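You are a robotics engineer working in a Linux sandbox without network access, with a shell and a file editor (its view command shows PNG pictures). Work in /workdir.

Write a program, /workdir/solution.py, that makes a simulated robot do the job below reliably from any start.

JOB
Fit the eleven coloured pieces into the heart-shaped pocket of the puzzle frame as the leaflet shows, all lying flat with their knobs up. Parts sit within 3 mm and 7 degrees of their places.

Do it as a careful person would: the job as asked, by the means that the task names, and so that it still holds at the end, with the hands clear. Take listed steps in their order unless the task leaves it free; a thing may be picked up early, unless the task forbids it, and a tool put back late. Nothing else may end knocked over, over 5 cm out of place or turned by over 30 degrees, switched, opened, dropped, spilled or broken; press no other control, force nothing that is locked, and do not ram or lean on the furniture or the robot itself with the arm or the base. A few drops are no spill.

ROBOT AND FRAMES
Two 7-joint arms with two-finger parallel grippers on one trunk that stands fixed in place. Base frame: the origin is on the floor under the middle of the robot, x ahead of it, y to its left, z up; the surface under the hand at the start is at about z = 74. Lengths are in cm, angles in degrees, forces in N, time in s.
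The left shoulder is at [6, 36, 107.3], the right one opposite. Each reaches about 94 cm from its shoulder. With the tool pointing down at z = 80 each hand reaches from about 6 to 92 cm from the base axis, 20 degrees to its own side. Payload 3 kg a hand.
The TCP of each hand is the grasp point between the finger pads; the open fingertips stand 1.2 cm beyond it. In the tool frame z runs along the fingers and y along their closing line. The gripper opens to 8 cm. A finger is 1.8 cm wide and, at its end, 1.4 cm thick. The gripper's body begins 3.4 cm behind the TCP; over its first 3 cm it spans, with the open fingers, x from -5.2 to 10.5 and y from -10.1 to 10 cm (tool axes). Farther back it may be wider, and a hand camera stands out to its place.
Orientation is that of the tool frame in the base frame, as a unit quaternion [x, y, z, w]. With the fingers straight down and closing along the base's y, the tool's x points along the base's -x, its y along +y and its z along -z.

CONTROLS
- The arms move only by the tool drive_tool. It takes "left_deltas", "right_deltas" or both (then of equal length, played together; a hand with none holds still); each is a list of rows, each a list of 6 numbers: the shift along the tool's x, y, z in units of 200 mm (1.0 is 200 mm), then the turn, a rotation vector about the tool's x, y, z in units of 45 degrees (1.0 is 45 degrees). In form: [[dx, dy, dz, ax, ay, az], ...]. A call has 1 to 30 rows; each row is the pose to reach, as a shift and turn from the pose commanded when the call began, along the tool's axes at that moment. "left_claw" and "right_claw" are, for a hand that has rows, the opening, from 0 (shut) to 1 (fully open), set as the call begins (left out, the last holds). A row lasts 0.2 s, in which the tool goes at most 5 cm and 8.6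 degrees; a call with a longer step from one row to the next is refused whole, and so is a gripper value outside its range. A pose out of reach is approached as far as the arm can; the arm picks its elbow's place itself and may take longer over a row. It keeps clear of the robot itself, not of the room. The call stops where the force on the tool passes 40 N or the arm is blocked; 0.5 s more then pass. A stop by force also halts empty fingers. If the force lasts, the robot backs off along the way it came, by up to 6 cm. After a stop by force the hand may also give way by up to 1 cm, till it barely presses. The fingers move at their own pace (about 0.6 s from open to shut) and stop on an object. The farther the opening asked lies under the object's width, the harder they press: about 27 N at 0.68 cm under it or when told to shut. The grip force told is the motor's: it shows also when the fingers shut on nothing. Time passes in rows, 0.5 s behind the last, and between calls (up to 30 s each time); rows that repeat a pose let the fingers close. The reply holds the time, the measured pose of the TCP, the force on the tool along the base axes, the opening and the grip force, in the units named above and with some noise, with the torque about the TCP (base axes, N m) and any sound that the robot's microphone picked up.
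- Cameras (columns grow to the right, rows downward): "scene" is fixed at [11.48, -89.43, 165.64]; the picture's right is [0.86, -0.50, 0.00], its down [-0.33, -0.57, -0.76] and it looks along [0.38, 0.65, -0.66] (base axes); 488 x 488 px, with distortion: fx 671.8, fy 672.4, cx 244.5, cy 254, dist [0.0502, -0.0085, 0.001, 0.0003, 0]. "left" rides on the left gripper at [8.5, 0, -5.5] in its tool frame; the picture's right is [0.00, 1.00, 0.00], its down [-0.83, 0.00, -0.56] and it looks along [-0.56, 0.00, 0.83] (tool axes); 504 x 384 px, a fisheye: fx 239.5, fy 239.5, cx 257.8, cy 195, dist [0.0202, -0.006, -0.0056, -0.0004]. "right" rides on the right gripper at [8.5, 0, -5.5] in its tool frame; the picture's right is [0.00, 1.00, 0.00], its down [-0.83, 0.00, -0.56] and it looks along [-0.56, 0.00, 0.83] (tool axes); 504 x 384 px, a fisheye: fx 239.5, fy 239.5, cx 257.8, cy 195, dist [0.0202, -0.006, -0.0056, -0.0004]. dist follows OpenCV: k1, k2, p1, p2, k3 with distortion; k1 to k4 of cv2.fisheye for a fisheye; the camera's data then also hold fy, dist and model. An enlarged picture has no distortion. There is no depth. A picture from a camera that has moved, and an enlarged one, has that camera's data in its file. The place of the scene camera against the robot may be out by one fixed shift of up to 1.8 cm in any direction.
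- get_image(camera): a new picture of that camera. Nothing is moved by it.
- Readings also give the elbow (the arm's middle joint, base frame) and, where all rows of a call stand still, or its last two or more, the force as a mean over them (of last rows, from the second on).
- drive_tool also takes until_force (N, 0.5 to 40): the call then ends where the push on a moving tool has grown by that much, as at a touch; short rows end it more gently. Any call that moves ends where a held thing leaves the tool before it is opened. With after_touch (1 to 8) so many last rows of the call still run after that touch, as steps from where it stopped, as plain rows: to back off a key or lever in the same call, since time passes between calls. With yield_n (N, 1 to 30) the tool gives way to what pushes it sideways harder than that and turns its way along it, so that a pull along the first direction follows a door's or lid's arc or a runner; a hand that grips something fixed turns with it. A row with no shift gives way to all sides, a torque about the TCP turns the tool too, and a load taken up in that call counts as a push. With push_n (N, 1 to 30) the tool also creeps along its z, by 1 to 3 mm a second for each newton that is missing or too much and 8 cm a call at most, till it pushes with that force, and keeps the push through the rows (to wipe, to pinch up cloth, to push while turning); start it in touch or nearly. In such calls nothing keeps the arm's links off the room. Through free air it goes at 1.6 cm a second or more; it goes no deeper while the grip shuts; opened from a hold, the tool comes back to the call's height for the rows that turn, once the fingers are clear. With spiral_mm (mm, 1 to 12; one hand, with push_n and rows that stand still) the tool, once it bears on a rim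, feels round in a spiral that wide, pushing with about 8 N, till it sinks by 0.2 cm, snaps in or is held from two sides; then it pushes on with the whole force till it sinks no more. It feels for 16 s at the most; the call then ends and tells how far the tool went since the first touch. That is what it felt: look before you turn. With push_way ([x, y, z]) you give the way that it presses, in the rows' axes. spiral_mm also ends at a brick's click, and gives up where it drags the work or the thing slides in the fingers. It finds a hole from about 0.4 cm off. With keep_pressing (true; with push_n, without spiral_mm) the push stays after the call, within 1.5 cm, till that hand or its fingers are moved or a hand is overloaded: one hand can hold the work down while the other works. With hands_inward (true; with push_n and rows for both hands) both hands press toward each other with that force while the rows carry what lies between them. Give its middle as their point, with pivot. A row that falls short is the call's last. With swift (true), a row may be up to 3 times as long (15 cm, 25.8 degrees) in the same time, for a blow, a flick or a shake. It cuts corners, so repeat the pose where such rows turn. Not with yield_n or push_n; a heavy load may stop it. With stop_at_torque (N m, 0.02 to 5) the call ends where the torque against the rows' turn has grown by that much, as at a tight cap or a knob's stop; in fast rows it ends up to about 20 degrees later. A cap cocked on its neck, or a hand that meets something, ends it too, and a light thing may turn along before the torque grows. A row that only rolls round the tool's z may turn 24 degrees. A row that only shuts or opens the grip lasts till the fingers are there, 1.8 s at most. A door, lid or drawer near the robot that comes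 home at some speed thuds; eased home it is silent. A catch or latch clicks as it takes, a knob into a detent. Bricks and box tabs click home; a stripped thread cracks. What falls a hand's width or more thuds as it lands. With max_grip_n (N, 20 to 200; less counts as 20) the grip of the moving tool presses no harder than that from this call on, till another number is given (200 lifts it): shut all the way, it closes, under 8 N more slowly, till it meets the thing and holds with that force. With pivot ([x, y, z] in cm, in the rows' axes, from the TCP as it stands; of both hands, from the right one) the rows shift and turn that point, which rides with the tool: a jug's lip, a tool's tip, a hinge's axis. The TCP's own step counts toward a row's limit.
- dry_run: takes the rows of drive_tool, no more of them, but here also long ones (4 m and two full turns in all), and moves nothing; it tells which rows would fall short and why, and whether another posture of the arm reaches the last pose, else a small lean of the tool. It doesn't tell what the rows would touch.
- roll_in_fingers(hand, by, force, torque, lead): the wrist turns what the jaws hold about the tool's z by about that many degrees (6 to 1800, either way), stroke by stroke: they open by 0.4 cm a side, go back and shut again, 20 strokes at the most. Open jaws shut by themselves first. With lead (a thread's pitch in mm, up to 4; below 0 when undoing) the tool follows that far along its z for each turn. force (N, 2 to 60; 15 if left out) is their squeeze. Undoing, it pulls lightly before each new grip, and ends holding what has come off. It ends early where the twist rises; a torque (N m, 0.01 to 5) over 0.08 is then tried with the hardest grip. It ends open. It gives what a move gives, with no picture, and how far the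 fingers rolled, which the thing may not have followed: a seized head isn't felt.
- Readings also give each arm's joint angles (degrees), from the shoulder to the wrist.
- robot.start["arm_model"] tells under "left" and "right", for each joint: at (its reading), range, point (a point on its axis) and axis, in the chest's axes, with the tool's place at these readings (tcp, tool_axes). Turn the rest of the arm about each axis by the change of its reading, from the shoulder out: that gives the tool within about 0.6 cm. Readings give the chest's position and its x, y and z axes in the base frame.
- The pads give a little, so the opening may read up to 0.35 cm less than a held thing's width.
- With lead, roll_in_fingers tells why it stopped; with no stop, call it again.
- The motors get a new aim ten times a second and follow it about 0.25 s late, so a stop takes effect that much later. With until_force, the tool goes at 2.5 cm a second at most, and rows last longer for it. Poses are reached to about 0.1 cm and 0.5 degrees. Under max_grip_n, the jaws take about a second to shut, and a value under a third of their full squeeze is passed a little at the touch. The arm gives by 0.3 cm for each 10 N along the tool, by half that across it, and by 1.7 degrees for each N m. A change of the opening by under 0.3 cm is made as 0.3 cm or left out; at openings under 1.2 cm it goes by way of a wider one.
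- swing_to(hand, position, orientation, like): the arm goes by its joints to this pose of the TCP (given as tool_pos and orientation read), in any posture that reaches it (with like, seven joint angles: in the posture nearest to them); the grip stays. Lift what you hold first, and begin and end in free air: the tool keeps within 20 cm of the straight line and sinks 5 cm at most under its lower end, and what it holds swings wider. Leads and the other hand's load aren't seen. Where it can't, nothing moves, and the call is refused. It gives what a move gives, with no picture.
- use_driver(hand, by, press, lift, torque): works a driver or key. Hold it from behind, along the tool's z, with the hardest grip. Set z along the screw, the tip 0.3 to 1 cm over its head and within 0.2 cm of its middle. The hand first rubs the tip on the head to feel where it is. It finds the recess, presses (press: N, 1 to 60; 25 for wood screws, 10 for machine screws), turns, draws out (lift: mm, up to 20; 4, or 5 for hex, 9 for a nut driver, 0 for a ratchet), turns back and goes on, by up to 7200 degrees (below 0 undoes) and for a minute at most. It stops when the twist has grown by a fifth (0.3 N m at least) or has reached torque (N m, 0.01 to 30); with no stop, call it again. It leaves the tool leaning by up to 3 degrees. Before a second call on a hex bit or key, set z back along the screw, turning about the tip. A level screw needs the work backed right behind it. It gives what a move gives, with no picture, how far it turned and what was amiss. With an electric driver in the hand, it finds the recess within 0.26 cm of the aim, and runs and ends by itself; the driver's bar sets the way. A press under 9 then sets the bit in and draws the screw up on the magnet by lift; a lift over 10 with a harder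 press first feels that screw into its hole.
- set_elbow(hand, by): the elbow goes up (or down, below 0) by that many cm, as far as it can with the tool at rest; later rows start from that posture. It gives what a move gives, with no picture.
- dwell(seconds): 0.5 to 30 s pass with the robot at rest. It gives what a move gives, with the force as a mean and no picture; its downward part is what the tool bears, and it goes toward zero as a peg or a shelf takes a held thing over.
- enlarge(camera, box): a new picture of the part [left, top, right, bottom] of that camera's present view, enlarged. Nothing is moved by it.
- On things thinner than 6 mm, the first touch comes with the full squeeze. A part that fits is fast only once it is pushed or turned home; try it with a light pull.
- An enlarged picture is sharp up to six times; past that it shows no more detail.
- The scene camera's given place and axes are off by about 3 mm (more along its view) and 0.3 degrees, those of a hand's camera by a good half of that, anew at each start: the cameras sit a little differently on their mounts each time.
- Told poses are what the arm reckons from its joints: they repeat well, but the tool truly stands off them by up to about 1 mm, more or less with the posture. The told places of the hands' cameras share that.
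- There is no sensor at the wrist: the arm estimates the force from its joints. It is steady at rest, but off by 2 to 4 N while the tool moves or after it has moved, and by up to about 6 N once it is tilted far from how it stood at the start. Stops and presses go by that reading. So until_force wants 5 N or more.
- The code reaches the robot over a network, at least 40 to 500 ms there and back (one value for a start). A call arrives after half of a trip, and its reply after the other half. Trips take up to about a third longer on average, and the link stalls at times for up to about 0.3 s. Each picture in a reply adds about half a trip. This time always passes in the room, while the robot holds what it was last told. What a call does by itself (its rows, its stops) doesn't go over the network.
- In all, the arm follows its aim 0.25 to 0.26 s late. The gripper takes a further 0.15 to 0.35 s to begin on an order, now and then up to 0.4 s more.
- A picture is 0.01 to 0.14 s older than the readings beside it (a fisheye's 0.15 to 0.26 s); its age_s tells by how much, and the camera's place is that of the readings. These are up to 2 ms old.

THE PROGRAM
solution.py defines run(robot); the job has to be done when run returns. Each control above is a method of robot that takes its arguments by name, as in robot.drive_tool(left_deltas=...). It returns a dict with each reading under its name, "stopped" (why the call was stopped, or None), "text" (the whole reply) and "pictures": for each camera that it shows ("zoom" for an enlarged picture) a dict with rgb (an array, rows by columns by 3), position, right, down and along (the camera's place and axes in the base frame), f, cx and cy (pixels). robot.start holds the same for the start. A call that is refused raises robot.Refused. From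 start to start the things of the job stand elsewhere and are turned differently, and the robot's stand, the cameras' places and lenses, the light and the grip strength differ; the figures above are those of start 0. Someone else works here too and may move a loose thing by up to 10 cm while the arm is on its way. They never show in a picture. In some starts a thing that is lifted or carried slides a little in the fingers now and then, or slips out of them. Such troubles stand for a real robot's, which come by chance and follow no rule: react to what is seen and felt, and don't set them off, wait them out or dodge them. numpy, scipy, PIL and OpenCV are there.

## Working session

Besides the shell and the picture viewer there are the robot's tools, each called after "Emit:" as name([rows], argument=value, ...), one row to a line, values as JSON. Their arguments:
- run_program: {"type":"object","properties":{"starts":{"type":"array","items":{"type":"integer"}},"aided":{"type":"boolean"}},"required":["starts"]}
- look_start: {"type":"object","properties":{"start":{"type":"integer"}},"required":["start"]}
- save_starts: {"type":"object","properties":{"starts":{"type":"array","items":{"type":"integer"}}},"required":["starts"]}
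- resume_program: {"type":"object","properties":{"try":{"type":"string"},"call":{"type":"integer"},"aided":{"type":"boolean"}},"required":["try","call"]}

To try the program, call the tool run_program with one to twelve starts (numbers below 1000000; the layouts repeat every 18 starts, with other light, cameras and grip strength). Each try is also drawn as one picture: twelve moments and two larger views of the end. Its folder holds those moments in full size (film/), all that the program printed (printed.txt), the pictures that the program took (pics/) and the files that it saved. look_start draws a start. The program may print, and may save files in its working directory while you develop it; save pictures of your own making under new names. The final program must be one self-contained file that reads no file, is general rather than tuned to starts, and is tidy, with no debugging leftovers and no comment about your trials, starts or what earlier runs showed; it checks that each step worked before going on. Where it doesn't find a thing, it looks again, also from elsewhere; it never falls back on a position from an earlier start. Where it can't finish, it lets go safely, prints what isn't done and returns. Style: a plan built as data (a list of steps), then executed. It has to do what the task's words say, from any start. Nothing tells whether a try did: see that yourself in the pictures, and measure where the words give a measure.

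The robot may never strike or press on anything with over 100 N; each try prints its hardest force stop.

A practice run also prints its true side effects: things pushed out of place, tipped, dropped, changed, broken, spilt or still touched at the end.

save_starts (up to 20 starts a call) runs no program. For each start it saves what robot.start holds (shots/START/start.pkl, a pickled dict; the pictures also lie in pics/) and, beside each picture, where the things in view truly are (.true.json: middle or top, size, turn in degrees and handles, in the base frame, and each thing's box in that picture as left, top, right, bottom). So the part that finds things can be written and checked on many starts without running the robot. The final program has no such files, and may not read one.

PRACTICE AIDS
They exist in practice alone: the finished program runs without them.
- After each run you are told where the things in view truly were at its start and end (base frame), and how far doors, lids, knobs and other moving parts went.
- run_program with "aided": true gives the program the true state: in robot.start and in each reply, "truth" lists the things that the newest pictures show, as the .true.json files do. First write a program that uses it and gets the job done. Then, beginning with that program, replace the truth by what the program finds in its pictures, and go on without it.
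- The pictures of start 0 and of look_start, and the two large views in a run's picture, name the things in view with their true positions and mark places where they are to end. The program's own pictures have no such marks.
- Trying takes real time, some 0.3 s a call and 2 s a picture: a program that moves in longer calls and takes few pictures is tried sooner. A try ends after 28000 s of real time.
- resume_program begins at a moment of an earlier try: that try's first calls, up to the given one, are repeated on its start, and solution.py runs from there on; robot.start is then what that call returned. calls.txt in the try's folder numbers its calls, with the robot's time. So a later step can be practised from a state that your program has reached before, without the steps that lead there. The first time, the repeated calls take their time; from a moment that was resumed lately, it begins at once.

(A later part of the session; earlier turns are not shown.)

```bash
cd /workdir; cat src/z_dev.py; cat dev/lib.py; cat dev/build.sh; grep -nE "MISHAP|STOP|lower_in|steer|inspect_grip|ways_in" runs/018_start24/trace.txt | awk -F'#' '{print}' | sed -n 1,400p | grep -nE "#(28[0-9]|29[0-9]|30[0-9]|31[0-9]) " | cut -c1-170
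```

```text
# ======================= development harness (not part of the final program) =======================
import pickle as _pk, time as _time, traceback as _tb
import copy as _copy
_JOB = []; _LOG = []; _T = {'clock': 0.0}
np.set_printoptions(suppress=True, precision=2, linewidth=200)
_say = open('trace.txt', 'w')
def _note(*a):
    print('%6.1f' % _T['clock'], *a, file=_say, flush=True)
class _Spy:
    def __init__(s, r): s._r = r; s.start = r.start; s.Refused = r.Refused; _LOG.append(('start', {}, _pack(r.start), None))
    def __getattr__(s, n):
        f = getattr(s._r, n)
        def g(**k):
            j = _JOB[0]; st = _copy.deepcopy(dict(world=vars(j.world), held=j.held, grip=j.grip, arms={h: (a.mount_error, a.opening) for h, a in j.arms.items()})) if n in ('enlarge', 'get_image') else None
            r = f(**k); _LOG.append((n, k, _pack(r), st)); _T['clock'] = r.get('clock', _T['clock']); _T['n'] = len(_LOG) - 1
            if r.get('stopped'): _note('STOP', r['stopped'])
            if n == 'dry_run' and any('short' in key for key in r): _note('dry', r['text'][:300].replace('\n', ' '))
            for h, sd in (('left', 1), ('right', -1)):
                if h + '_elbow' in r: _T['elbow' + h] = max(_T.get('elbow' + h, 0), sd * r[h + '_elbow'][1]); _T['low' + h] = min(_T.get('low' + h, 200), r[h + '_elbow'][2])
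            return r
        return g
def _pack(r):
    r = dict(r)
    if r.get('pictures'): r['pictures'] = {c: dict(p, rgb=cv2.imencode('.png', p['rgb'])[1]) for c, p in r['pictures'].items()}
    return r
def _wrap(cls, name, show):
    f = getattr(cls, name)
    def g(s, *a, **k):
        before = show(s, a, None, None) if getattr(show, 'pre', False) else None
        r = f(s, *a, **k); t = show(s, a, r, before)
        if t is not None: _note('#%d' % _T.get('n', 0), name, *t)
        return r
    setattr(cls, name, g)
def _grip(s, a, r, before):
    if before is None: return s.grip.copy()
    d = inv(before) @ s.grip
    return [s.held, 'change', place_of(d), 'lean %.1f' % lean_of(d), 'share', _T['share'], 'SLIP' if norm(d[:3, 3]) > .1 or lean_of(d) > 1.5 or abs(place_of(d)[3]) > 2 else '']
_grip.pre = True
_fe = fit_edges
def fit_edges(*a):
    r = _fe(*a); _T['share'] = round(float(r[1]), 2); _SH.append(_T['share']); return r
_SH = []; _RM = {}
_wrap(World, 'remeasure', lambda s, a, r, b: _RM.update({a[1]: r[1]}))
_wrap(Job, 'inspect_grip', _grip)
_wrap(Job, 'calibrate', lambda s, a, r, b: [a[0], s.arm.mount_error[:3, 3], Rotation.from_matrix(s.arm.mount_error[:3, :3]).as_rotvec(degrees=True), place_of(s.world.frame), _T['share']])
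_wrap(Job, 'survey', lambda s, a, r, b: [place_of(s.world.frame), place_of(s.world.leaflet), np.array(s.world.sides), ' '.join('%s(%.0f %.0f %.0f)' % (n[:3], *place_of(b)[[0, 1, 3]]) for n, b in s.world.loose.items())])
_wrap(Job, 'choose_grasp', lambda s, a, r, b: [a[0], r[0].name, r[2], r[0].aim_for(s.world.loose[a[0]] @ r[1]), r[0].aim_for(s.world.frame @ home_of(a[0]) @ r[1])])
_wrap(Job, 'choose_spot', lambda s, a, r, b: [place_of(r)])
_wrap(Job, 'pick', lambda s, a, r, b: [a[0], s.held, s.arm.opening, _T['share'], s.held and (s.grip @ [0, 0, 2.65, 1])[:3], s.arm.reading[s.arm.name + '_joint angles']])
_wrap(Job, 'steer', lambda s, a, r, b: ['h %.2f' % ((inv(s.world.frame) @ a[0])[2, 3] - FLOOR), r * (10, 10, 10, 1), s.arm.reading[s.arm.name + '_ft_force']])
_wrap(Job, 'lower_in', lambda s, a, r, b: [s.held, a[0], r])
_wrap(Job, 'inspect_pocket', lambda s, a, r, b: [place_of(s.world.frame), ' '.join('%s(%.1f %.1f %.1f|%.0f)' % (n[:3], *(error_of(n, s.world.seated[n]) * (10, 10, 1)), 100 * _RM.get(n, 0)) for k, n in enumerate(s.world.seated))])
_wrap(World, 'ways_in', lambda s, a, r, b: [a[0], *[place_of(inv(home_of(a[0])) @ x)[[0, 1, 3]] * (10, 10, 1) for x in r[:2]], 'room %.2f' % (10 * r[2])])
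_wrap(World, 'identify', lambda s, a, r, b: [a[1], place_of(r[0]), 'share %.2f' % r[1]] if r[1] < .8 or a[0].eye[2] < 100 else None)
_wrap(World, 'identify_fallen', lambda s, a, r, b: [a[1], a[2], place_of(r[0]), 'lean %.1f' % lean_of(r[0]), 'share %.2f' % r[1]])
_wrap(World, 'best_fit', lambda s, a, r, b: [a[1], place_of(r[0]), 'lean %.1f' % lean_of(r[0]), 'share %.2f' % r[1]] if len(a[2]) == 1 else None)
_wrap(Job, 'choose_pinch', lambda s, a, r, b: [a[0], r[0].name, r[0].aim_for(s.world.loose[a[0]] @ r[1]), r[2]])
_wrap(Job, 'pinch', lambda s, a, r, b: [a[0], s.held, s.arm.opening])
_wrap(Job, 'set_down', lambda s, a, r, b: [s.pinched])
_J = Job.__init__
def _ji(s, r): _JOB.append(s); _J(s, r)
Job.__init__ = _ji
_M = Mishap.__init__
def _mi(s, *a): _M(s, *a); _note('#%d' % _T.get('n', 0), 'MISHAP', *a)
Mishap.__init__ = _mi
_run = run
def run(robot):
    t = _time.time()
    try: _run(_Spy(robot))
    finally:
        _pk.dump(_LOG, open('log.pkl', 'wb'))
        print('real %.0f s, cpu %.0f s' % (_time.time() - t, _time.process_time()), {k: round(v, 1) for k, v in _T.items()})
import glob,pickle,sys,time
for _f in sorted(glob.glob('/workdir/src/[a-y]_*.py')): exec(compile(open(_f).read(),_f,'exec'))
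np.set_printoptions(suppress=True,precision=3,linewidth=200)
SZ={(4.0,4.8):'black',(4.2,4.8):'pink',(4.3,6.3):'purple',(4.4,5.1):'red',(4.5,5.0):'blue',(4.7,4.6):'teal',(4.7,5.7):'yellow',(5.2,4.8):'orange',(5.3,4.5):'white',(5.6,4.8):'brown',(6.3,4.5):'green'}
def named(tr):
    return {(SZ.get(tuple(t['size'][:2]),'?') if t['name']=='puzzle piece' else t['name']):t for t in tr}
def true_pose(n,t):
    o=np.array(PIECES[n].outline); c=(o.min(0)+o.max(0))/2
    return pose(*t['centre'][:2],t['centre'][2]-1.5,t['yaw'])@pose(*-c)
def overlay(view,items,zoom=2,crop=None):
    im=cv2.resize(view.rgb.astype(np.uint8),None,fx=zoom,fy=zoom,interpolation=cv2.INTER_CUBIC)
    for edges,body in items:
        if not len(edges.points): continue
        uv,n=view.trace(edges,body); m,_,w=view.match(edges,body,2.5); r=((m-uv)*n).sum(1)
        for p,ww,rr in zip(uv,w,r):
            c=(255,0,0) if ww==0 else (0,255,0) if abs(rr)<1.3 else (255,255,0)
            cv2.circle(im,tuple(int(v) for v in ((p+.5)*zoom-.5)*8),10,c,-1,cv2.LINE_AA,3)
    return im
def sheet(ims,n,fn='/workdir/dev/t.png'):
    h=max(i.shape[0] for i in ims); w=max(i.shape[1] for i in ims)
    ims=[cv2.copyMakeBorder(i,0,h-i.shape[0],0,w-i.shape[1],cv2.BORDER_CONSTANT) for i in ims]
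    while len(ims)%n: ims.append(np.zeros_like(ims[0]))
    cv2.imwrite(fn,np.vstack([np.hstack(ims[i:i+n]) for i in range(0,len(ims),n)])[...,::-1])
def unpack(r):
    r=dict(r)
    if r.get('pictures'): r['pictures']={c:dict(p,rgb=cv2.imdecode(p['rgb'],1)) for c,p in r['pictures'].items()}
    return r
def loadlog(run): return pickle.load(open(glob.glob(f'/workdir/runs/{run}*/log.pkl')[0],'rb'))
class Fake:
    class Refused(Exception): pass
def at(L,i):
    """job and view as at call i"""
    n,k,r,st=L[i]; r=unpack(r); h=k['camera']; f=Fake(); f.start=unpack(L[0][2]); j=Job(f)
    import copy; st=copy.deepcopy(st); vars(j.world).update(st['world']); j.held=st['held']; j.grip=st['grip']; j.arm=j.arms[h]
    j.arm.reading=[e[2] for e in L[:i] if h+'_tool_pos' in e[2]][-1]; j.arm.mount_error=st['arms'][h][0]
    return j,View(list(r['pictures'].values())[0],*st['arms'][h])
#!/bin/bash
# build.sh [final|drop]
cd /workdir/src
if [ "$1" = final ]; then cat [a-y]_*.py > ../solution.py; else cat [a-z]_*.py > ../solution.py; fi
if [ -n "$1" ] && [ "$1" != final ]; then cat ../dev/$1_hook.py >> ../solution.py; fi
python3 -m py_compile ../solution.py && rm -rf ../__pycache__
106:157: 460.1 #280 inspect_grip purple change [ 0.   -0.   -0.    0.05] lean 0.0 share 0.93 
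107:159: 460.1 #281 ways_in purple [ 1.2  0.4 -0.5] [ 1.2  0.4 -0.5] room -0.86
108:160: 463.4 #282 steer h 1.90 [-0.53  0.26 -0.54  0.37] [0.6, -0.9, -0.6]
109:161: 463.4 #283 inspect_grip purple change [-0.    0.02  0.01 -0.23] lean 0.1 share 0.95 
110:162: 465.4 #284 steer h 1.60 [-0.74  0.13 -0.49  0.14] [0.3, -0.7, -1.2]
111:163: 467.0 #285 steer h 1.35 [-0.04 -0.17  0.01  0.14] [0.3, -0.5, -1.1]
112:164: 468.5 #286 steer h 1.05 [ 0.06  0.03 -0.19  0.14] [-0.1, 0.0, -1.0]
113:165: 470.0 #287 steer h 0.80 [-0.04 -0.17 -0.39  0.14] [-0.3, 0.2, -1.0]
114:166: 471.6 #288 steer h 0.55 [ 0.57  0.02  1.61 -0.31] [-1.4, -0.5, 2.6]
115:167: 471.6 #288 lower_in purple (0, 0, 0) False
116:168: 473.4 #290 inspect_grip purple change [-0.   -0.02 -0.    0.19] lean 0.0 share 0.92 
117:170: 473.4 #291 ways_in purple [ 1.4  0.2 -1. ] [ 1.4  0.2 -1. ] room -0.90
118:171: 476.7 #292 steer h 1.90 [-0.14  0.03 -0.16  0.4 ] [1.2, -0.7, 0.4]
119:172: 476.7 #293 inspect_grip purple change [ 0.    0.02  0.   -0.14] lean 0.1 share 0.95 
120:173: 478.7 #294 steer h 1.60 [-0.63  0.38 -0.01  0.26] [0.5, -0.6, -0.8]
121:174: 480.2 #295 steer h 1.35 [-0.03  0.28 -0.41  0.26] [0.8, -0.8, -0.7]
122:175: 481.8 #296 steer h 1.35 [-0.03  0.18 -0.51 -0.32] [0.7, -0.7, -0.3]
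123:176: 483.4 #297 steer h 1.05 [-0.23  0.08 -0.21 -0.32] [0.4, -1.5, 0.5]
124:177: 484.9 #298 steer h 0.80 [-0.23  0.08 -0.11  0.14] [0.8, -1.4, 0.8]
125:178: 486.5 #299 steer h 0.55 [0.03 0.58 1.09 0.14] [0.1, -0.6, 2.9]
126:179: 488.0 #300 steer h 0.35 [-0.01  0.62  2.89  0.26] [-2.9, 0.7, 7.0]
127:180: 488.0 #300 lower_in purple (0, 0, 0) False
128:181: 489.8 #302 inspect_grip purple change [-0.   -0.02 -0.    0.16] lean 0.0 share 0.93 
129:183: 489.8 #303 ways_in purple [1.2 0.6 0. ] [1.2 0.6 0. ] room -0.89
130:184: 493.0 #304 steer h 1.90 [-0.44  0.14  0.01 -0.16] [1.1, -1.6, -0.8]
131:185: 493.0 #305 inspect_grip purple change [-0.    0.02  0.   -0.2 ] lean 0.1 share 0.96 
132:186: 495.1 #306 steer h 1.60 [-0.66  0.11 -0.04  0.11] [1.6, -1.6, -0.5]
133:187: 496.6 #307 steer h 1.35 [-0.16  1.11  0.06  0.11] [0.0, -1.7, -0.3]
134:188: 498.2 #308 steer h 1.35 [-0.36  0.21 -0.24  0.11] [0.0, -1.9, -0.3]
135:189: 499.8 #309 steer h 1.35 [ 0.14  0.01 -0.14  0.11] [0.1, -1.2, -0.7]
136:190: 501.4 #310 steer h 1.05 [-0.06  0.01 -0.14  0.11] [0.5, -1.0, -0.7]
137:191: 503.0 #311 steer h 0.80 [ 0.05  0.11 -0.14 -0.36] [0.3, -0.7, -0.9]
138:192: 504.5 #312 steer h 0.55 [0.34 0.25 1.86 0.11] [-1.0, -1.4, 3.2]
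139:193: 504.5 #312 lower_in purple (0.07, 0, 0) False
140:194: 506.3 #314 inspect_grip purple change [-0.   -0.02 -0.    0.2 ] lean 0.1 share 0.93 
141:196: 506.3 #315 ways_in purple [1.2 1.2 0.5] [ 1.6  0.8 -0.5] room -1.33
142:197: 509.6 #316 steer h 1.90 [-1.08  0.65 -0.5  -0.17] [1.5, -1.7, -0.3]
143:198: 509.6 #317 inspect_grip purple change [ 0.    0.02  0.   -0.21] lean 0.1 share 0.95 
144:199: 511.6 #318 steer h 1.60 [-0.67  0.44 -0.36  0.19] [0.5, -2.1, -0.1]
145:200: 513.2 #319 steer h 1.35 [-0.57  0.24  0.44  0.19] [0.4, -1.9, 0.2]
```

```bash
cd /workdir; sed -n 120,260p runs/018_start24/trace.txt | grep -vE "steer" | cut -c1-260
```

```text
 384.4 #228 inspect_grip white change [-0.01 -0.   -0.    0.09] lean 0.0 share 0.98 
 394.2 #235 inspect_grip white change [ 0.    0.   -0.    0.07] lean 0.0 share 0.98 
 398.1 #237 lower_in white (0, 0, 0) True
 401.6 #240 inspect_pocket [ 75.6  -10.02  73.99 -90.02] bro(0.4 -0.2 0.3|91) blu(0.3 -1.1 0.4|87) bla(0.1 -0.2 -0.3|75) pin(0.6 -0.3 0.1|82) ora(0.5 -1.3 0.4|91) whi(0.1 -0.5 0.2|91)
 401.6 #241 choose_grasp green right 0.0 [ 64.22 -27.95  76.61 165.04  -0.    -0.  ] [ 76.95 -14.77  77.74 154.98  -0.    -0.  ]
 405.8 #243 identify green [ 64.27 -28.03  73.97 -79.81] share 0.94
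 414.9 #248 pick green green 1.2 0.96 [-0.09 -0.03  0.06] [-3.2, 29.1, 10.8, 118.6, -9.4, 33.1, -151.3]
 417.9 #251 inspect_grip green change [ 0.01  0.01  0.   -0.07] lean 0.1 share 0.97 
 417.9 #252 inspect_pocket [ 75.62 -10.02  74.   -90.  ] bro(0.4 -0.2 0.3|0) blu(0.4 -0.9 0.4|90) bla(0.1 -0.2 -0.2|75) pin(0.6 -0.1 0.2|69) ora(0.5 -0.9 0.3|93) whi(-0.1 -0.2 0.2|94)
 417.9 #252 ways_in green [0.8 2.6 2. ] [ 0.  -0.6  0. ] room 1.08
 421.1 #254 inspect_grip green change [0.   0.   0.01 0.14] lean 0.0 share 0.97 
 435.9 #264 inspect_grip green change [0.01 0.02 0.   0.28] lean 0.1 share 0.94 
 439.6 #266 lower_in green (0, 0, 0) True
 443.0 #269 inspect_pocket [ 75.63 -10.    73.99 -89.99] bro(0.4 -0.1 0.3|100) blu(0.3 -0.9 0.5|91) bla(-0.8 -0.9 -0.7|84) pin(0.4 0.0 0.2|100) ora(0.4 -1.0 0.2|92) whi(-0.2 -0.3 0.1|89) gre(0.3 0.3 0.1|92)
 443.0 #270 choose_grasp purple right 0.0 [ 75.96 -29.87  76.61 102.17  -0.    -0.  ] [ 80.42 -16.43  77.74 170.01  -0.    -0.  ]
 447.3 #272 identify purple [  76.02  -29.9    74.01 -157.71] share 0.96
 456.7 #277 pick purple purple 1.21 0.95 [-0.01 -0.01  0.08] [6.5, 44.7, -1.8, 89.5, 1.9, 45.9, -98.6]
 460.1 #280 inspect_grip purple change [ 0.   -0.   -0.    0.05] lean 0.0 share 0.93 
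 460.1 #281 inspect_pocket [ 75.64 -10.02  74.   -89.98] bro(0.4 -0.1 0.3|0) blu(0.4 -0.9 0.5|89) bla(-0.7 -1.0 -0.6|91) pin(0.4 0.0 0.2|0) ora(0.5 -1.0 0.2|95) whi(-0.1 -0.4 0.2|92) gre(4.7 0.1 -0.5|77)
 460.1 #281 ways_in purple [ 1.2  0.4 -0.5] [ 1.2  0.4 -0.5] room -0.86
 463.4 #283 inspect_grip purple change [-0.    0.02  0.01 -0.23] lean 0.1 share 0.95 
 471.6 #288 lower_in purple (0, 0, 0) False
 473.4 #290 inspect_grip purple change [-0.   -0.02 -0.    0.19] lean 0.0 share 0.92 
 473.4 #291 inspect_pocket [ 75.63  -9.99  74.03 -90.  ] bro(0.4 -0.1 0.3|0) blu(0.4 -0.9 0.5|91) bla(-0.6 -1.0 -0.5|88) pin(0.4 0.0 0.2|0) ora(0.6 -1.1 0.2|95) whi(-0.0 -0.4 0.2|86) gre(5.3 -0.5 -1.4|82)
 473.4 #291 ways_in purple [ 1.4  0.2 -1. ] [ 1.4  0.2 -1. ] room -0.90
 476.7 #293 inspect_grip purple change [ 0.    0.02  0.   -0.14] lean 0.1 share 0.95 
 488.0 #300 lower_in purple (0, 0, 0) False
 489.8 #302 inspect_grip purple change [-0.   -0.02 -0.    0.16] lean 0.0 share 0.93 
 489.8 #303 inspect_pocket [ 75.62 -10.    74.   -89.97] bro(0.4 -0.1 0.3|0) blu(0.4 -0.9 0.4|92) bla(-0.5 -1.1 -0.4|84) pin(0.4 0.0 0.2|0) ora(0.6 -1.0 0.2|95) whi(-0.0 -0.4 0.2|90) gre(5.5 -0.5 -1.4|88)
 489.8 #303 ways_in purple [1.2 0.6 0. ] [1.2 0.6 0. ] room -0.89
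 493.0 #305 inspect_grip purple change [-0.    0.02  0.   -0.2 ] lean 0.1 share 0.96 
 504.5 #312 lower_in purple (0.07, 0, 0) False
 506.3 #314 inspect_grip purple change [-0.   -0.02 -0.    0.2 ] lean 0.1 share 0.93 
 506.3 #315 inspect_pocket [ 75.65 -10.01  74.02 -89.99] bro(-0.0 0.6 0.2|100) blu(0.4 -0.9 0.4|89) bla(-0.5 -1.1 -0.4|86) pin(0.4 0.0 0.2|0) ora(0.6 -1.1 0.2|95) whi(-0.0 -0.5 0.2|87) gre(7.1 -0.4 -1.7|86)
 506.3 #315 ways_in purple [1.2 1.2 0.5] [ 1.6  0.8 -0.5] room -1.33
 509.6 #317 inspect_grip purple change [ 0.    0.02  0.   -0.21] lean 0.1 share 0.95 
 524.4 #326 lower_in purple (-0.07, 0, 0) False
 526.1 #328 inspect_grip purple change [-0.   -0.02 -0.    0.28] lean 0.1 share 0.93 
 526.1 #329 inspect_pocket [ 75.64 -10.    74.02 -90.01] bro(-0.1 0.6 0.2|100) blu(0.4 -0.9 0.4|87) bla(-0.5 -1.2 -0.3|88) pin(0.4 0.0 0.2|0) ora(0.6 -1.1 0.2|95) whi(-0.0 -0.5 0.2|88) gre(7.1 -0.4 -1.7|0)
 526.1 #329 ways_in purple [1.2 1.2 0.5] [ 1.6  0.8 -0.5] room -1.33
 529.4 #331 inspect_grip purple change [ 0.    0.02  0.   -0.23] lean 0.1 share 0.95 
 542.5 #339 lower_in purple (0, 0.07, 0) False
 544.3 #341 inspect_grip purple change [-0.   -0.02 -0.    0.22] lean 0.1 share 0.92 
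 544.3 #342 inspect_pocket [ 75.64  -9.99  74.   -89.97] bro(-0.0 0.6 0.1|100) blu(0.5 -0.9 0.4|88) bla(-0.5 -1.2 -0.2|82) pin(0.4 0.0 0.2|0) ora(0.7 -1.1 0.2|95) whi(0.0 -0.5 0.2|88) gre(7.1 -0.4 -1.7|0)
 544.3 #342 ways_in purple [1.2 1.2 0.5] [ 1.6  0.8 -0.5] room -1.33
 547.6 #344 inspect_grip purple change [ 0.    0.02  0.   -0.14] lean 0.1 share 0.94 
 560.7 #353 inspect_grip purple change [-0.   -0.01  0.   -0.02] lean 0.0 share 0.94 
 564.2 #355 lower_in purple (0, -0.07, 0) True
 568.0 #358 inspect_pocket [ 75.62 -10.01  73.98 -89.9 ] bro(-0.0 0.6 0.1|0) blu(0.3 -1.1 0.5|86) bla(-0.7 -1.1 -0.2|90) pin(0.4 -0.0 0.2|98) ora(0.5 -1.2 0.2|92) whi(-0.2 -0.6 0.1|85) gre(7.1 -0.4 -1.7|23) pur(0.8 -0.2 -0.5|96)
 574.2 #361 choose_grasp teal left 0.0 [76.76 18.35 76.61  2.6  -0.   -0.  ] [  81.18   -3.95   77.73 -164.9    -0.     -0.  ]
 578.2 #363 identify teal [76.85 18.41 74.02 77.64] share 0.96
 587.5 #368 pick teal teal 1.21 0.95 [-0.03  0.02 -0.03] [13.9, 49.6, 0.1, 80.2, -0.1, 50.3, 16.6]
 587.5 #369 inspect_grip teal change [-0.   -0.01 -0.01  0.15] lean 0.1 share 0.95 
 587.5 #370 choose_spot [47.5   0.   73.96 77.58]
 601.0 #372 inspect_grip teal change [ 0.   -0.01 -0.01  0.01] lean 0.0 share 0.94 
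 609.4 #376 set_down False
 616.3 #379 choose_grasp teal right 0.0 [ 47.65  -0.03  76.8  -12.42  15.    -0.  ] [ 81.02  -3.95  77.92 180.1   15.    -0.  ]
 622.0 #382 identify teal [47.51 -0.01 74.07 77.46] share 0.96
 631.3 #387 pick teal teal 1.18 0.94 [0.11 0.   0.34] [33.0, 27.1, 5.4, 119.4, 13.2, 43.9, 40.0]
 637.9 #390 inspect_grip teal change [-0.01 -0.01 -0.01  0.08] lean 0.1 share 0.96 
 637.9 #391 inspect_pocket [ 75.61 -10.02  73.99 -89.86] bro(-0.0 0.6 0.1|0) blu(0.3 -1.1 0.5|0) bla(-0.4 0.0 -0.3|100) pin(0.2 0.1 0.2|91) ora(0.5 -1.2 0.2|0) whi(-0.2 -0.4 0.2|99) gre(7.1 -0.4 -1.7|50) pur(0.5 -0.1 -0.5|100)
 637.9 #391 ways_in teal [ 1.2 -0.6 -0.5] [-0.2 -0.4  0.5] room 0.95
 641.2 #393 inspect_grip teal change [-0.   -0.   -0.   -0.09] lean 0.0 share 0.97 
```

```bash
cd /workdir; grep -vE "steer" runs/018_start60/trace.txt | sed -n 1,90p | cut -c1-220
```

```text
   4.2 #16 survey [ 75.21  -9.61  74.   -89.64] [ 90.25 -14.75  74.     2.  ] [-57.71  48.11] bro(75 31 89) blu(66 -41 -20) bla(86 21 -128) pin(64 25 -59) ora(85 -37 -139) whi(63 9 163) gre(64 -28 -80) pur(76 -30 -158) t
  34.6 #27 calibrate left [-0.02  0.03  0.22] [ 0.01 -0.    0.32] [ 75.68 -10.19  74.01 -89.96] 1.0
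  55.9 #38 calibrate right [-0.1   0.15  0.16] [-0.21 -0.2   0.12] [ 75.6   -9.97  74.05 -89.75] 1.0
  62.1 #42 choose_grasp brown left 0.0 [ 74.85  31.09  76.81 -15.66   8.    -0.  ] [  70.57   -9.75   77.91 -194.75    8.     -0.  ]
  65.3 #44 identify brown [74.85 31.12 74.02 89.01] share 0.88
  73.1 #49 pick brown brown 1.24 0.82 [0.04 0.01 0.06] [5.0, 46.6, -0.8, 83.9, -1.1, 57.4, -10.7]
  79.0 #52 inspect_grip brown change [-0.01  0.01 -0.    0.06] lean 0.1 share 0.98 
  79.0 #53 inspect_pocket [ 75.75 -10.22  74.03 -90.04] 
  79.0 #53 ways_in brown [-0.   1.6  0. ] [-0.  -0.6  0. ] room 1.60
  81.0 #55 inspect_grip brown change [-0.    0.    0.    0.01] lean 0.0 share 0.97 
  89.3 #62 inspect_grip brown change [-0.   -0.   -0.   -0.02] lean 0.0 share 0.99 
  92.1 #64 lower_in brown (0, 0, 0) True
  94.8 #67 inspect_pocket [ 75.75 -10.22  74.03 -90.07] bro(0.3 0.1 0.0|98)
 101.6 #71 choose_grasp blue right 0.0 [ 66.23 -40.71  76.7   89.88  -0.    -0.  ] [74.15 -6.81 77.78 19.93 -0.   -0.  ]
 104.4 #73 identify blue [ 66.51 -41.01  74.09 -20.27] share 0.92
 112.3 #78 pick blue blue 1.21 0.86 [0.03 0.03 0.15] [-0.8, 31.0, -3.9, 114.4, 3.3, 34.9, -96.5]
 115.4 #81 inspect_grip blue change [-0.   -0.01 -0.    0.08] lean 0.0 share 0.95 
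 115.4 #82 inspect_pocket [ 75.62  -9.97  74.09 -89.7 ] bro(0.5 0.1 0.0|96)
 115.4 #82 ways_in blue [0.2 1.4 0. ] [ 0.2 -0.8  0. ] room 1.61
 117.5 #84 inspect_grip blue change [-0.    0.    0.    0.04] lean 0.0 share 0.95 
 125.7 #91 inspect_grip blue change [ 0.    0.    0.   -0.04] lean 0.0 share 0.92 
 128.5 #93 lower_in blue (0, 0, 0) True
 131.4 #96 inspect_pocket [ 75.63  -9.93  74.17 -89.69] bro(0.5 0.1 0.1|91) blu(0.1 -1.0 0.0|90)
 136.2 #99 choose_grasp black left 0.0 [  85.36   21.21   76.95 -163.01   22.     -0.  ] [  73.95  -10.7    78.17 -124.69   22.     -0.  ]
 139.9 #101 identify black [  85.59   21.26   74.05 -128.41] share 0.87
 147.5 STOP stopped in row 6 (left hand): the held thing left the tool; the commanded pose is now the measured one
 147.5 #106 MISHAP the left hand stopped short (stopped in row 6 (left hand): the held thing left the tool; the commanded pose is now the measured one)
 173.3 #118 identify_fallen black [83.88 21.73] [  84.64   21.98   74.07 -141.83] lean 0.3 share 0.99
 173.3 #118 survey [ 75.6   -9.93  74.05 -89.75] [ 90.75 -15.    74.05   2.  ] [-57.71  48.11] pin(64 25 -59) ora(85 -37 -139) whi(63 9 163) gre(64 -28 -80) pur(76 -30 -158) tea(77 18 78) yel(75 -40 -103) red(90 12 -40) 
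 204.1 #121 inspect_pocket [ 75.72 -10.18  73.99 -89.93] bro(0.2 -0.3 0.1|97) blu(0.3 -1.0 -0.3|95)
 212.1 #126 inspect_pocket [ 75.6  -10.03  74.01 -89.69] bro(0.1 0.4 0.2|94) blu(0.2 -1.0 -0.3|83)
 217.2 #129 choose_grasp black left 0.0 [84.64 22.07 76.81 88.17  8.   -0.  ] [  73.99  -10.56   77.87 -219.69    8.     -0.  ]
 223.0 #131 identify black [  84.63   21.91   74.11 -141.88] share 0.95
 230.8 #136 pick black black 1.21 0.74 [ 0.04 -0.02  0.1 ] [9.9, 68.3, -3.1, 46.0, 11.8, 65.5, 92.0]
 240.6 #140 inspect_grip black change [ 0.   -0.01 -0.    0.05] lean 0.0 share 0.82 
 240.6 #141 inspect_pocket [ 75.81 -10.11  73.98 -90.04] bro(0.5 0.2 0.0|99) blu(0.2 -0.9 -0.4|98)
 240.6 #141 ways_in black [1.2 1.  0. ] [-0.4 -0.2  0. ] room 1.61
 242.8 #143 inspect_grip black change [-0.02 -0.02 -0.1  -0.2 ] lean 0.8 share 0.98 SLIP
 253.3 #148 lower_in black (0, 0, 0) False
 254.8 #150 inspect_grip black change [-0.01 -0.01 -0.   -0.47] lean 0.0 share 0.95 
 254.8 #151 inspect_pocket [ 75.71 -10.19  73.96 -90.05] bro(0.5 0.0 -0.1|99) blu(0.2 -1.0 -0.5|97)
 254.8 #151 ways_in black [1.4 0.8 0. ] [-0.2 -0.4  0. ] room 1.63
 256.9 #153 inspect_grip black change [-0.   -0.   -0.   -0.14] lean 0.0 share 0.94 
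 269.7 #163 inspect_grip black change [-0.   -0.01 -0.   -0.13] lean 0.0 share 0.95 
 269.7 #163 lower_in black (0, 0, 0) False
 271.4 #165 inspect_grip black change [ 0.   -0.   -0.   -0.01] lean 0.0 share 0.94 
 271.4 #166 inspect_pocket [ 75.71 -10.17  74.02 -90.06] bro(0.4 -0.0 -0.2|95) blu(0.2 -1.0 -0.5|95)
 271.4 #166 ways_in black [1.4 0.8 0. ] [-0.2 -0.4  0. ] room 1.67
 273.5 #168 inspect_grip black change [ 0.   -0.   -0.    0.04] lean 0.0 share 0.94 
 284.8 #177 inspect_grip black change [ 0.   -0.   -0.   -0.09] lean 0.0 share 0.96 
 284.8 #177 lower_in black (0.07, 0, 0) False
 286.4 #179 inspect_grip black change [ 0.   -0.   -0.    0.04] lean 0.0 share 0.94 
 286.4 #180 inspect_pocket [ 75.72 -10.17  73.97 -90.06] bro(0.4 -0.1 -0.2|98) blu(0.2 -1.0 -0.5|99)
 286.4 #180 ways_in black [1.4 0.8 0. ] [-0.2 -0.4  0. ] room 1.70
 288.6 #182 inspect_grip black change [-0.    0.   -0.   -0.02] lean 0.0 share 0.95 
 300.9 #192 inspect_grip black change [ 0.   -0.    0.   -0.12] lean 0.0 share 0.95 
 300.9 #192 lower_in black (-0.07, 0, 0) False
 302.7 #194 inspect_grip black change [ 0.   -0.   -0.    0.04] lean 0.0 share 0.95 
 302.7 #195 inspect_pocket [ 75.73 -10.16  74.01 -90.05] bro(0.3 -0.1 -0.3|99) blu(0.2 -1.0 -0.5|94)
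 302.7 #195 ways_in black [ 1.2  0.8 -0.5] [-0.4 -0.4 -0.5] room 1.60
 304.8 #197 inspect_grip black change [ 0.    0.   -0.    0.02] lean 0.0 share 0.97 
 317.5 #207 inspect_grip black change [ 0.   -0.    0.   -0.14] lean 0.0 share 0.94 
 317.5 #207 lower_in black (0, 0.07, 0) False
 319.2 #209 inspect_grip black change [ 0.   -0.   -0.    0.03] lean 0.0 share 0.97 
 319.2 #210 inspect_pocket [ 75.71 -10.17  73.98 -90.09] bro(0.2 -0.2 -0.4|99) blu(0.2 -1.0 -0.5|98)
 319.2 #210 ways_in black [ 1.2  0.6 -0.5] [-0.4 -0.6 -0.5] room 1.60
 321.4 #212 inspect_grip black change [0.   0.   0.   0.01] lean 0.0 share 0.99 
 332.4 #221 inspect_grip black change [-0.    0.    0.   -0.12] lean 0.0 share 0.97 
 332.4 #221 lower_in black (0, -0.07, 0) False
 334.0 #223 inspect_grip black change [ 0.   -0.   -0.    0.01] lean 0.0 share 0.97 
 334.0 #224 inspect_pocket [ 75.75 -10.16  73.97 -90.06] bro(0.1 -0.3 -0.5|98) blu(0.2 -1.0 -0.5|97)
 334.0 #224 ways_in black [ 1.4  0.4 -0.5] [-0.4 -0.8 -0.5] room 1.69
 336.2 #226 inspect_grip black change [ 0.    0.    0.   -0.01] lean 0.0 share 0.98 
 348.5 #236 inspect_grip black change [ 0.   -0.    0.   -0.15] lean 0.0 share 0.96 
 348.5 #236 lower_in black (0, 0, 1.5) False
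 350.1 #238 inspect_grip black change [ 0. -0. -0. -0.] lean 0.0 share 0.98 
 350.1 #239 inspect_pocket [ 75.7  -10.17  74.01 -90.07] bro(0.1 -0.3 -0.5|99) blu(0.2 -1.0 -0.5|99)
 350.1 #239 ways_in black [ 1.2  0.4 -0.5] [-0.4 -0.8 -0.5] room 1.62
 352.3 #241 inspect_grip black change [0.   0.   0.   0.02] lean 0.0 share 0.98 
 364.6 #251 inspect_grip black change [ 0.01  0.01 -0.42 -3.47] lean 0.2 share 0.93 SLIP
 368.1 #253 lower_in black (0, 0, -1.5) True
 370.8 #256 inspect_pocket [ 75.7  -10.17  73.99 -90.1 ] bro(0.1 -0.3 -0.5|98) blu(0.2 -1.0 -0.2|98) bla(-0.7 -1.2 -0.7|73)
 370.8 #257 choose_grasp pink left 0.0 [ 63.59  24.89  76.7  -38.82  -0.    -0.  ] [ 73.67 -13.77  77.74 -70.1   -0.    -0.  ]
 378.8 #260 identify pink [ 63.7   25.02  74.   -59.04] share 0.93
 386.6 #265 pick pink pink 1.21 0.99 [-0.25  0.01  0.08] [28.6, 29.1, -17.6, 119.5, 15.9, 33.3, -39.1]
 386.6 #266 inspect_grip pink change [-0.    0.    0.01 -0.06] lean 0.1 share 1.0 
 386.6 #267 choose_spot [ 47.5    0.    74.05 -59.32]
 399.5 #269 inspect_grip pink change [-0.01 -0.    0.01  0.12] lean 0.1 share 1.0 
 406.9 #273 set_down False
 412.4 #276 choose_grasp pink right 0.0 [ 47.5    0.    76.7  105.68  -0.    -0.  ] [ 73.67 -13.77  77.74  74.9   -0.    -0.  ]
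```

```bash
cd /workdir; awk '/#14[1-9] |#15[0-9] |#16[0-3] |#24[1-9] |#25[0-3] /' runs/018_start60/trace.txt | cut -c1-150; cat src/c_vision.py
```

```text
 240.6 #141 inspect_pocket [ 75.81 -10.11  73.98 -90.04] bro(0.5 0.2 0.0|99) blu(0.2 -0.9 -0.4|98)
 240.6 #141 ways_in black [1.2 1.  0. ] [-0.4 -0.2  0. ] room 1.61
 242.8 #142 steer h 1.90 [ 0.11 -0.07 -0.36  0.35] [-0.3, -2.4, 1.1]
 242.8 #143 inspect_grip black change [-0.02 -0.02 -0.1  -0.2 ] lean 0.8 share 0.98 SLIP
 245.0 #144 steer h 1.60 [-1.05  0.87 -0.34  0.15] [-1.1, -0.7, -0.2]
 246.6 #145 steer h 1.35 [-1.44  1.08  0.16 -0.21] [-1.2, -2.0, 0.8]
 248.1 #146 steer h 1.35 [-1.59  0.8   0.26 -0.22] [-0.2, -1.3, -0.3]
 252.3 #147 steer h 1.35 [-0.46 -0.62  0.86  0.04] [-0.3, -1.3, 1.3]
 253.3 #148 steer h 1.05 [-0.56 -0.62  3.66  0.04] [-0.5, -1.3, 1.3]
 253.3 #148 lower_in black (0, 0, 0) False
 254.8 #150 inspect_grip black change [-0.01 -0.01 -0.   -0.47] lean 0.0 share 0.95 
 254.8 #151 inspect_pocket [ 75.71 -10.19  73.96 -90.05] bro(0.5 0.0 -0.1|99) blu(0.2 -1.0 -0.5|97)
 254.8 #151 ways_in black [1.4 0.8 0. ] [-0.2 -0.4  0. ] room 1.63
 256.9 #152 steer h 1.90 [-3.23  1.18  2.98  0.05] [-1.1, -1.7, 1.2]
 256.9 #153 inspect_grip black change [-0.   -0.   -0.   -0.14] lean 0.0 share 0.94 
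 258.4 #154 steer h 1.60 [-3.11  1.35  3.46 -0.09] [-0.8, -1.8, 1.4]
 259.8 #155 steer h 1.35 [-1.91  0.75  2.86 -0.09] [-1.3, -1.6, 0.7]
 261.1 #156 steer h 1.35 [-0.91  0.05  3.36 -0.09] [-1.3, -1.0, -0.1]
 262.5 #157 steer h 1.35 [-0.91  0.05  3.36 -0.09] [-1.2, -1.0, -0.1]
 263.8 #158 steer h 1.35 [-0.01  0.25  3.26 -0.09] [-0.9, -1.0, -0.7]
 265.2 #159 steer h 1.05 [-0.18  0.42  3.16  0.42] [-0.7, -1.1, -0.1]
 266.7 #160 steer h 0.80 [-0.63  0.3   3.56 -0.1 ] [-0.5, -0.5, 0.6]
 268.2 #161 steer h 0.55 [-0.23  0.16  3.66 -0.09] [-1.0, -1.6, 0.2]
 269.7 #162 steer h 0.35 [-0.7   0.43  3.66 -0.1 ] [-1.1, -1.4, 0.8]
 269.7 #163 inspect_grip black change [-0.   -0.01 -0.   -0.13] lean 0.0 share 0.95 
 269.7 #163 lower_in black (0, 0, 0) False
 352.3 #241 inspect_grip black change [0.   0.   0.   0.02] lean 0.0 share 0.98 
 353.7 #242 steer h 1.60 [-2.4   0.75  3.5   0.03] [-0.9, -1.1, 1.2]
 355.1 #243 steer h 1.35 [-1.03  0.12  2.9   0.03] [-1.1, -1.6, -0.2]
 356.4 #244 steer h 1.35 [-0.93  0.22  2.9   0.03] [-1.1, -1.6, 0.2]
 357.8 #245 steer h 1.35 [-0.93  0.22  2.9   0.03] [-1.0, -1.6, 0.1]
 359.1 #246 steer h 1.35 [-0.2   0.45  2.8   0.03] [-1.1, -1.4, -0.1]
 360.5 #247 steer h 1.05 [-0.13  0.02  2.8   0.03] [-0.9, -1.3, 0.5]
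 361.9 #248 steer h 0.80 [-0.13 -0.08  3.1   0.03] [-0.7, -1.3, 0.5]
 363.2 #249 steer h 0.55 [-0.03 -0.08  2.6   0.03] [-1.5, -1.8, 0.9]
 364.6 #250 steer h 0.35 [ 0.   -0.15  2.9   0.03] [-1.1, -2.3, 1.5]
 364.6 #251 inspect_grip black change [ 0.01  0.01 -0.42 -3.47] lean 0.2 share 0.93 SLIP
 366.7 #252 steer h 0.15 [-0.1  -0.13  0.39 -0.41] [-1.3, -1.3, 0.6]
 368.1 #253 steer h 0.05 [-0.11 -0.05  0.59  0.09] [-0.8, -0.9, 1.5]
 368.1 #253 lower_in black (0, 0, -1.5) True


# ------------------------------------------------------------------------ Edges in pictures

GLANCING = 0.16


class Edges:
    """Points on a body's edges with their directions (the body on the left) and weights."""

    def __init__(self, points, directions, weights):
        used = weights > 0
        self.points, self.directions, self.weights = points[used], directions[used], weights[used]

    def only(self, kept):
        return Edges(self.points, self.directions, self.weights * kept)

    def __add__(self, other):
        return Edges(np.vstack([self.points, other.points]),
                     np.vstack([self.directions, other.directions]),
                     np.r_[self.weights, other.weights])


def along_sides(outline, spacing, eye):
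    """Points on an outline, their directions, and the cosine at which their walls face the eye."""
    outline = np.array(outline)
    points, directions = [], []
    for start, end in zip(outline, np.roll(outline, -1, axis=0)):
        count = int(norm(end - start) / spacing)
        points.append(np.linspace(start, end, count + 2)[1:-1])
        directions.append(np.tile(unit(end - start), (count, 1)))
    points, directions = np.vstack(points), np.vstack(directions)
    facing = (unit(eye - at_height(points, 1))[:, :2] * directions[:, ::-1] * (1, -1)).sum(1)
    return points, at_height(directions, 0), facing


def slab_edges(name, eye):
    """The edges of a piece without its knob, for an eye above it, given in its own frame.

    Silhouettes count most: a crease shows as a glint and a foot lies in its own shadow.
    A wall that is seen at a glancing angle mirrors what is round it, so its top is the edge.
    """
    outline = np.array(PIECES[name].outline)
    xy, directions, facing = along_sides(outline, 0.15, eye)
    top = at_height(xy, THICKNESS - BEVEL)
    crease = top + BEVEL * (np.cross((0, 0, 1), directions) + (0, 0, 1))
    edges = Edges(top, directions, np.select([facing < 0, facing < GLANCING], [1.0, 0.4]))
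    edges += Edges(crease, directions, 0.25 * (facing > GLANCING))
    edges += Edges(at_height(xy, BEVEL), directions, 0.6 * (facing > GLANCING))
    shows = (unit(eye - at_height(outline, 1))[:, :2] * outward(outline)).sum(1) > GLANCING
    for corner, rising in zip(outline, 1.0 * np.roll(shows, 1) - shows):
        if rising:
            edges += Edges(at_height([corner] * 4, np.linspace(0.3, 0.9, 4)),
                           np.tile((0, 0, rising), (4, 1)), np.full(4, 0.4))
    return edges


def knob_edges(eye):
    """The edges of a knob: the rim of its end and, seen from a side, its flanks."""
    ring = circle(1.0, 28)
    facing = ring @ eye[:2] / abs(eye[2] - KNOB_TOP)
    chamfer = 0.1 * (facing > -1)
    points = at_height(ring * (KNOB_RADIUS - 0.1 + chamfer)[:, None], KNOB_TOP - chamfer)
    onward = at_height(ring[:, ::-1] * (-1, 1), 0)
    if eye[2] > KNOB_TOP:
        edges = Edges(points, onward, np.where(facing < 0, 0.6, 0.3))
    else:
        edges = Edges(points, -onward, 0.6 * (facing > 0))
    for side in (-1, 1) if unit(eye)[2] < 0.5 else ():
        flank = side * KNOB_RADIUS * unit(eye[1::-1] * (-1, 1))
        edges += Edges(at_height([flank] * 9, np.linspace(1.6, 2.8, 9)),
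                       np.tile((0, 0, side), (9, 1)), np.full(9, 0.6))
    return edges


def piece_edges(name, eye):
    """The edges of a piece that show from an eye given in its own frame."""
    knob = knob_edges(eye)
    if eye[2] > THICKNESS / 2:
        slab = slab_edges(name, eye)
        edges = slab.only(~hidden(eye, slab.points, [KNOB], 0.1)) + knob
    else:
        slab = slab_edges(name, eye * (1, 1, -1) + (0, 0, THICKNESS))
        edges = knob.only(~hidden(eye, knob.points, [body_solid(name, np.eye(4))], 0.1))
        edges += Edges(slab.points * (1, 1, -1) + (0, 0, THICKNESS),
                       slab.directions * (-1, -1, 1), slab.weights)
    foreshortening = np.sqrt(1 - (edges.directions @ unit(eye)) ** 2)
    return edges.only((foreshortening / 0.8).clip(0, 1))


def frame_edges(eye):
    """The edges of the frame's top, for an eye given in its own frame."""
    parts = [along_sides(outline, 0.3, eye) for outline in (BORDER, HEART[::-1])]
    xy, directions, facing = (np.concatenate(part) for part in zip(*parts))
    return Edges(at_height(xy, RIM), directions, np.where(facing < 0, 1.0, 0.15))


class View:
    """A picture from a hand's camera, with the poses of camera and tool as it was taken."""

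    def __init__(self, picture, mount_error, opening):
        self.lens = picture
        self.rgb = picture["rgb"].astype(np.float32)
        axes = np.column_stack([picture["right"], picture["down"], picture["along"]])
        told = pose(*picture["position"])
        told[:3, :3] = Rotation.from_matrix(axes).as_matrix()
        self.tool = told @ inv(CAMERA)
        self.camera = told @ mount_error
        self.eye = self.camera[:3, 3]
        self.hand = [block(box) @ inv(self.tool) for box in finger_boxes(opening) + HAND[:1]]

    def pixels(self, points, body=np.eye(4)):
        return project(self.lens, carry(inv(self.camera) @ body, points))

    def on_level(self, pixel, z):
        """The point at a given height that a pixel of an enlarged picture shows."""
        centred = (pixel - (self.lens["cx"], self.lens["cy"])) / self.lens["f"]
        ray = self.camera[:3, :3] @ np.r_[centred, 1]
        return self.eye + ray * (z - self.eye[2]) / ray[2]

    def eye_from(self, body):
        return (inv(body) @ self.camera)[:3, 3]

    def shows(self, points):
        """Which points lie in the picture and not behind the hand."""
        pixels = self.pixels(points)
        within = ((pixels > 8) & (pixels < np.array(self.rgb.shape[1::-1]) - 9)).all(1)
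        ahead = unit(points - self.eye) @ self.camera[:3, 2] > 0.5
        return within & ahead & ~hidden(self.eye, points, self.hand, 0.1)

    def trace(self, edges, body):
        """The pixels of a body's edges and the outward normals there."""
        pixels = self.pixels(edges.points, body)
        along = unit(self.pixels(edges.points + 0.01 * edges.directions, body) - pixels)
        return pixels, along[:, ::-1] * (-1, 1)

    def colours(self, pixels):
        return np.stack([map_coordinates(self.rgb[..., k], [pixels[..., 1], pixels[..., 0]],
                                         order=1, mode="nearest") for k in range(3)], -1)

    def match(self, edges, body, reach):
        """Where, within reach of each expected edge point, the body's colour ends.

        Gives these pixels, the normals and the weights, which are 0 where no edge shows.
        """
        pixels, normals = self.trace(edges, body)
        steps = np.arange(-reach - 4, reach + 3, 0.5)
        lines = pixels[:, None] + steps[:, None] * normals[:, None]
        aside = normals[:, None, ::-1] * (1, -1)
        profiles = np.mean([self.colours(lines + k * aside) for k in (-1.5, 0, 1.5)], axis=0)
        slopes = 2 * norm(gaussian_filter1d(profiles, 1.5, axis=1, order=1), axis=2)
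        shades = np.log(profiles + 15)
        change = np.roll(shades, 5, axis=1) - shades[:, :1]
        unusual = (shades[:, 0] - np.median(shades[:, 0], axis=0)).var(1)[:, None] / 0.3
        likeness = np.exp(-change.var(2) / 0.06 - change.mean(2) ** 2 / 0.7 - unusual)
        peaks = (slopes >= np.roll(slopes, 1, 1)) & (slopes > np.roll(slopes, -1, 1))
        scores = (np.sqrt(slopes) * likeness * (peaks & (slopes > 2) & (np.abs(steps) <= reach))
                  * np.exp(-0.5 * (steps / reach) ** 2))
        best = scores.argmax(1).clip(1, len(steps) - 2)
        before, top, after = (slopes[np.arange(len(best)), best + k] for k in (-1, 0, 1))
        shifts = steps[best] + 0.25 * (after - before) / np.maximum(2 * top - before - after, 1e-3)
        return pixels + shifts[:, None] * normals, normals, edges.weights * (scores.max(1) > 0.5)

    def rank(self, guesses, slack, name=None):
        """Guesses (pose, edges), each shifted to where it fits best; the likeliest come first.

        The slack is the greatest shift, as a share of the picture's width. Given the name of
        a piece, a guess also counts for the area of that piece's colour which it covers.
        """
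        size = 168
        small = cv2.resize(self.rgb, (size, size), interpolation=cv2.INTER_AREA)
        scale, border = self.rgb.shape[1] / size, int(size * slack)
        dx, dy = (cv2.Sobel(np.log(small + 15), -1, *order) for order in ((1, 0), (0, 1)))
        field = np.dstack([(dx * dx - dy * dy).sum(2), (2 * dx * dy).sum(2)])
        field = cv2.GaussianBlur(field / ((dx * dx + dy * dy).sum(2)[..., None] + 0.5), (0, 0), 0.8)
        if name:
            change = colour_change(small / np.median(small, axis=(0, 1)), PIECES[name].colour)
            likeness = np.exp(-change.var(2) / 0.04 - change.mean(2) ** 2 / 0.5)
            field = np.dstack([field, (likeness - 0.45) / 500])
        field = np.pad(field, [(border, border)] * 2 + [(0, 0)])
        ranked = []
        for body, edges in guesses:
            pixels, normals = self.trace(edges, body)
            (column, row), (nx, ny) = (pixels / scale).astype(int).clip(0, size - 1).T, normals.T
            marks = np.array([nx * nx - ny * ny, 2 * nx * ny]) * edges.weights
            template = np.zeros((size, size, field.shape[2]), np.float32)
            for points in (corners_of(name), KNOB_CORNERS) if name else ():
                hull = cv2.convexHull((self.pixels(points, body) / scale).astype(np.int32))
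                cv2.fillConvexPoly(template, hull, (0, 0, 1))
            np.add.at(template[..., :2], (row, column), marks.T / (edges.weights.sum() + 15))
            _, score, _, corner = cv2.minMaxLoc(cv2.matchTemplate(field, template, cv2.TM_CCORR))
            middle = carry(body, np.array([(0, 0, THICKNESS)]))
            pixel = self.pixels(middle)[0] + (np.array(corner) - border) * scale
            shift = self.on_level(pixel, middle[0, 2]) - middle[0]
            ranked.append((score, pose(*shift) @ body))
        return [body for _, body in sorted(ranked, key=lambda item: -item[0])]


def colour_change(shades, colours):
    """How shades differ from colours, in each channel; both are multiples of the table's."""
    return np.log(shades + 0.15) - np.log(np.float32(colours) + 0.15)


def project(lens, points):
    """The pixels of points given in a camera's frame."""
    flat = points[:, :2] / np.maximum(points[:, 2:], 1e-3)
    if lens.get("model") == "fisheye":
        angle = np.arctan(norm(flat, axis=1, keepdims=True))
        flat = unit(flat) * angle * np.polyval([*lens["dist"][::-1], 1], angle ** 2)
    return flat * (lens["f"], lens.get("fy", lens["f"])) + (lens["cx"], lens["cy"])


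def fit_edges(views, edges, placing, spread, reaches):
    """Fit numbers, expected to be 0 within their spread, to the edges that the views show.

    placing(numbers) gives the body's pose for each view; reaches tell how many pixels far the
    edges are sought in each round. Returns the numbers and the share of edges that they explain.
    """
    spread = np.array(spread, float)
    numbers = np.zeros(len(spread))
    total = sum(part.weights.sum() for part in edges)
    if total < 8:
        return numbers, 0.0
    for reach in reaches:
        matches = [view.match(part, body, reach)
                   for view, part, body in zip(views, edges, placing(numbers * spread))]
        pixels, normals, weights = (np.concatenate(part) for part in zip(*matches))

        def misses(trial):
            expected = [view.pixels(part.points, body)
                        for view, part, body in zip(views, edges, placing(trial * spread))]
            return ((np.concatenate(expected) - pixels) * normals).sum(1)

        before = misses(numbers)
        slopes = np.column_stack([(misses(numbers + nudge) - before) * 100
                                  for nudge in np.eye(len(spread)) / 100])
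        step = np.zeros(len(spread))
        for _ in range(8):
            trust = weights / (1 + ((before + slopes @ step) / (0.3 * reach)) ** 2) ** 2
            belief = 1 / (1 + ((numbers + step) / 3) ** 2)
            step = -np.linalg.solve(slopes.T * trust @ slopes + np.diag(belief),
                                    slopes.T @ (trust * before) + belief * numbers)
        numbers += step
    return numbers * spread, weights[np.abs(misses(numbers)) < 0.65 * reaches[-1]].sum() / total
```

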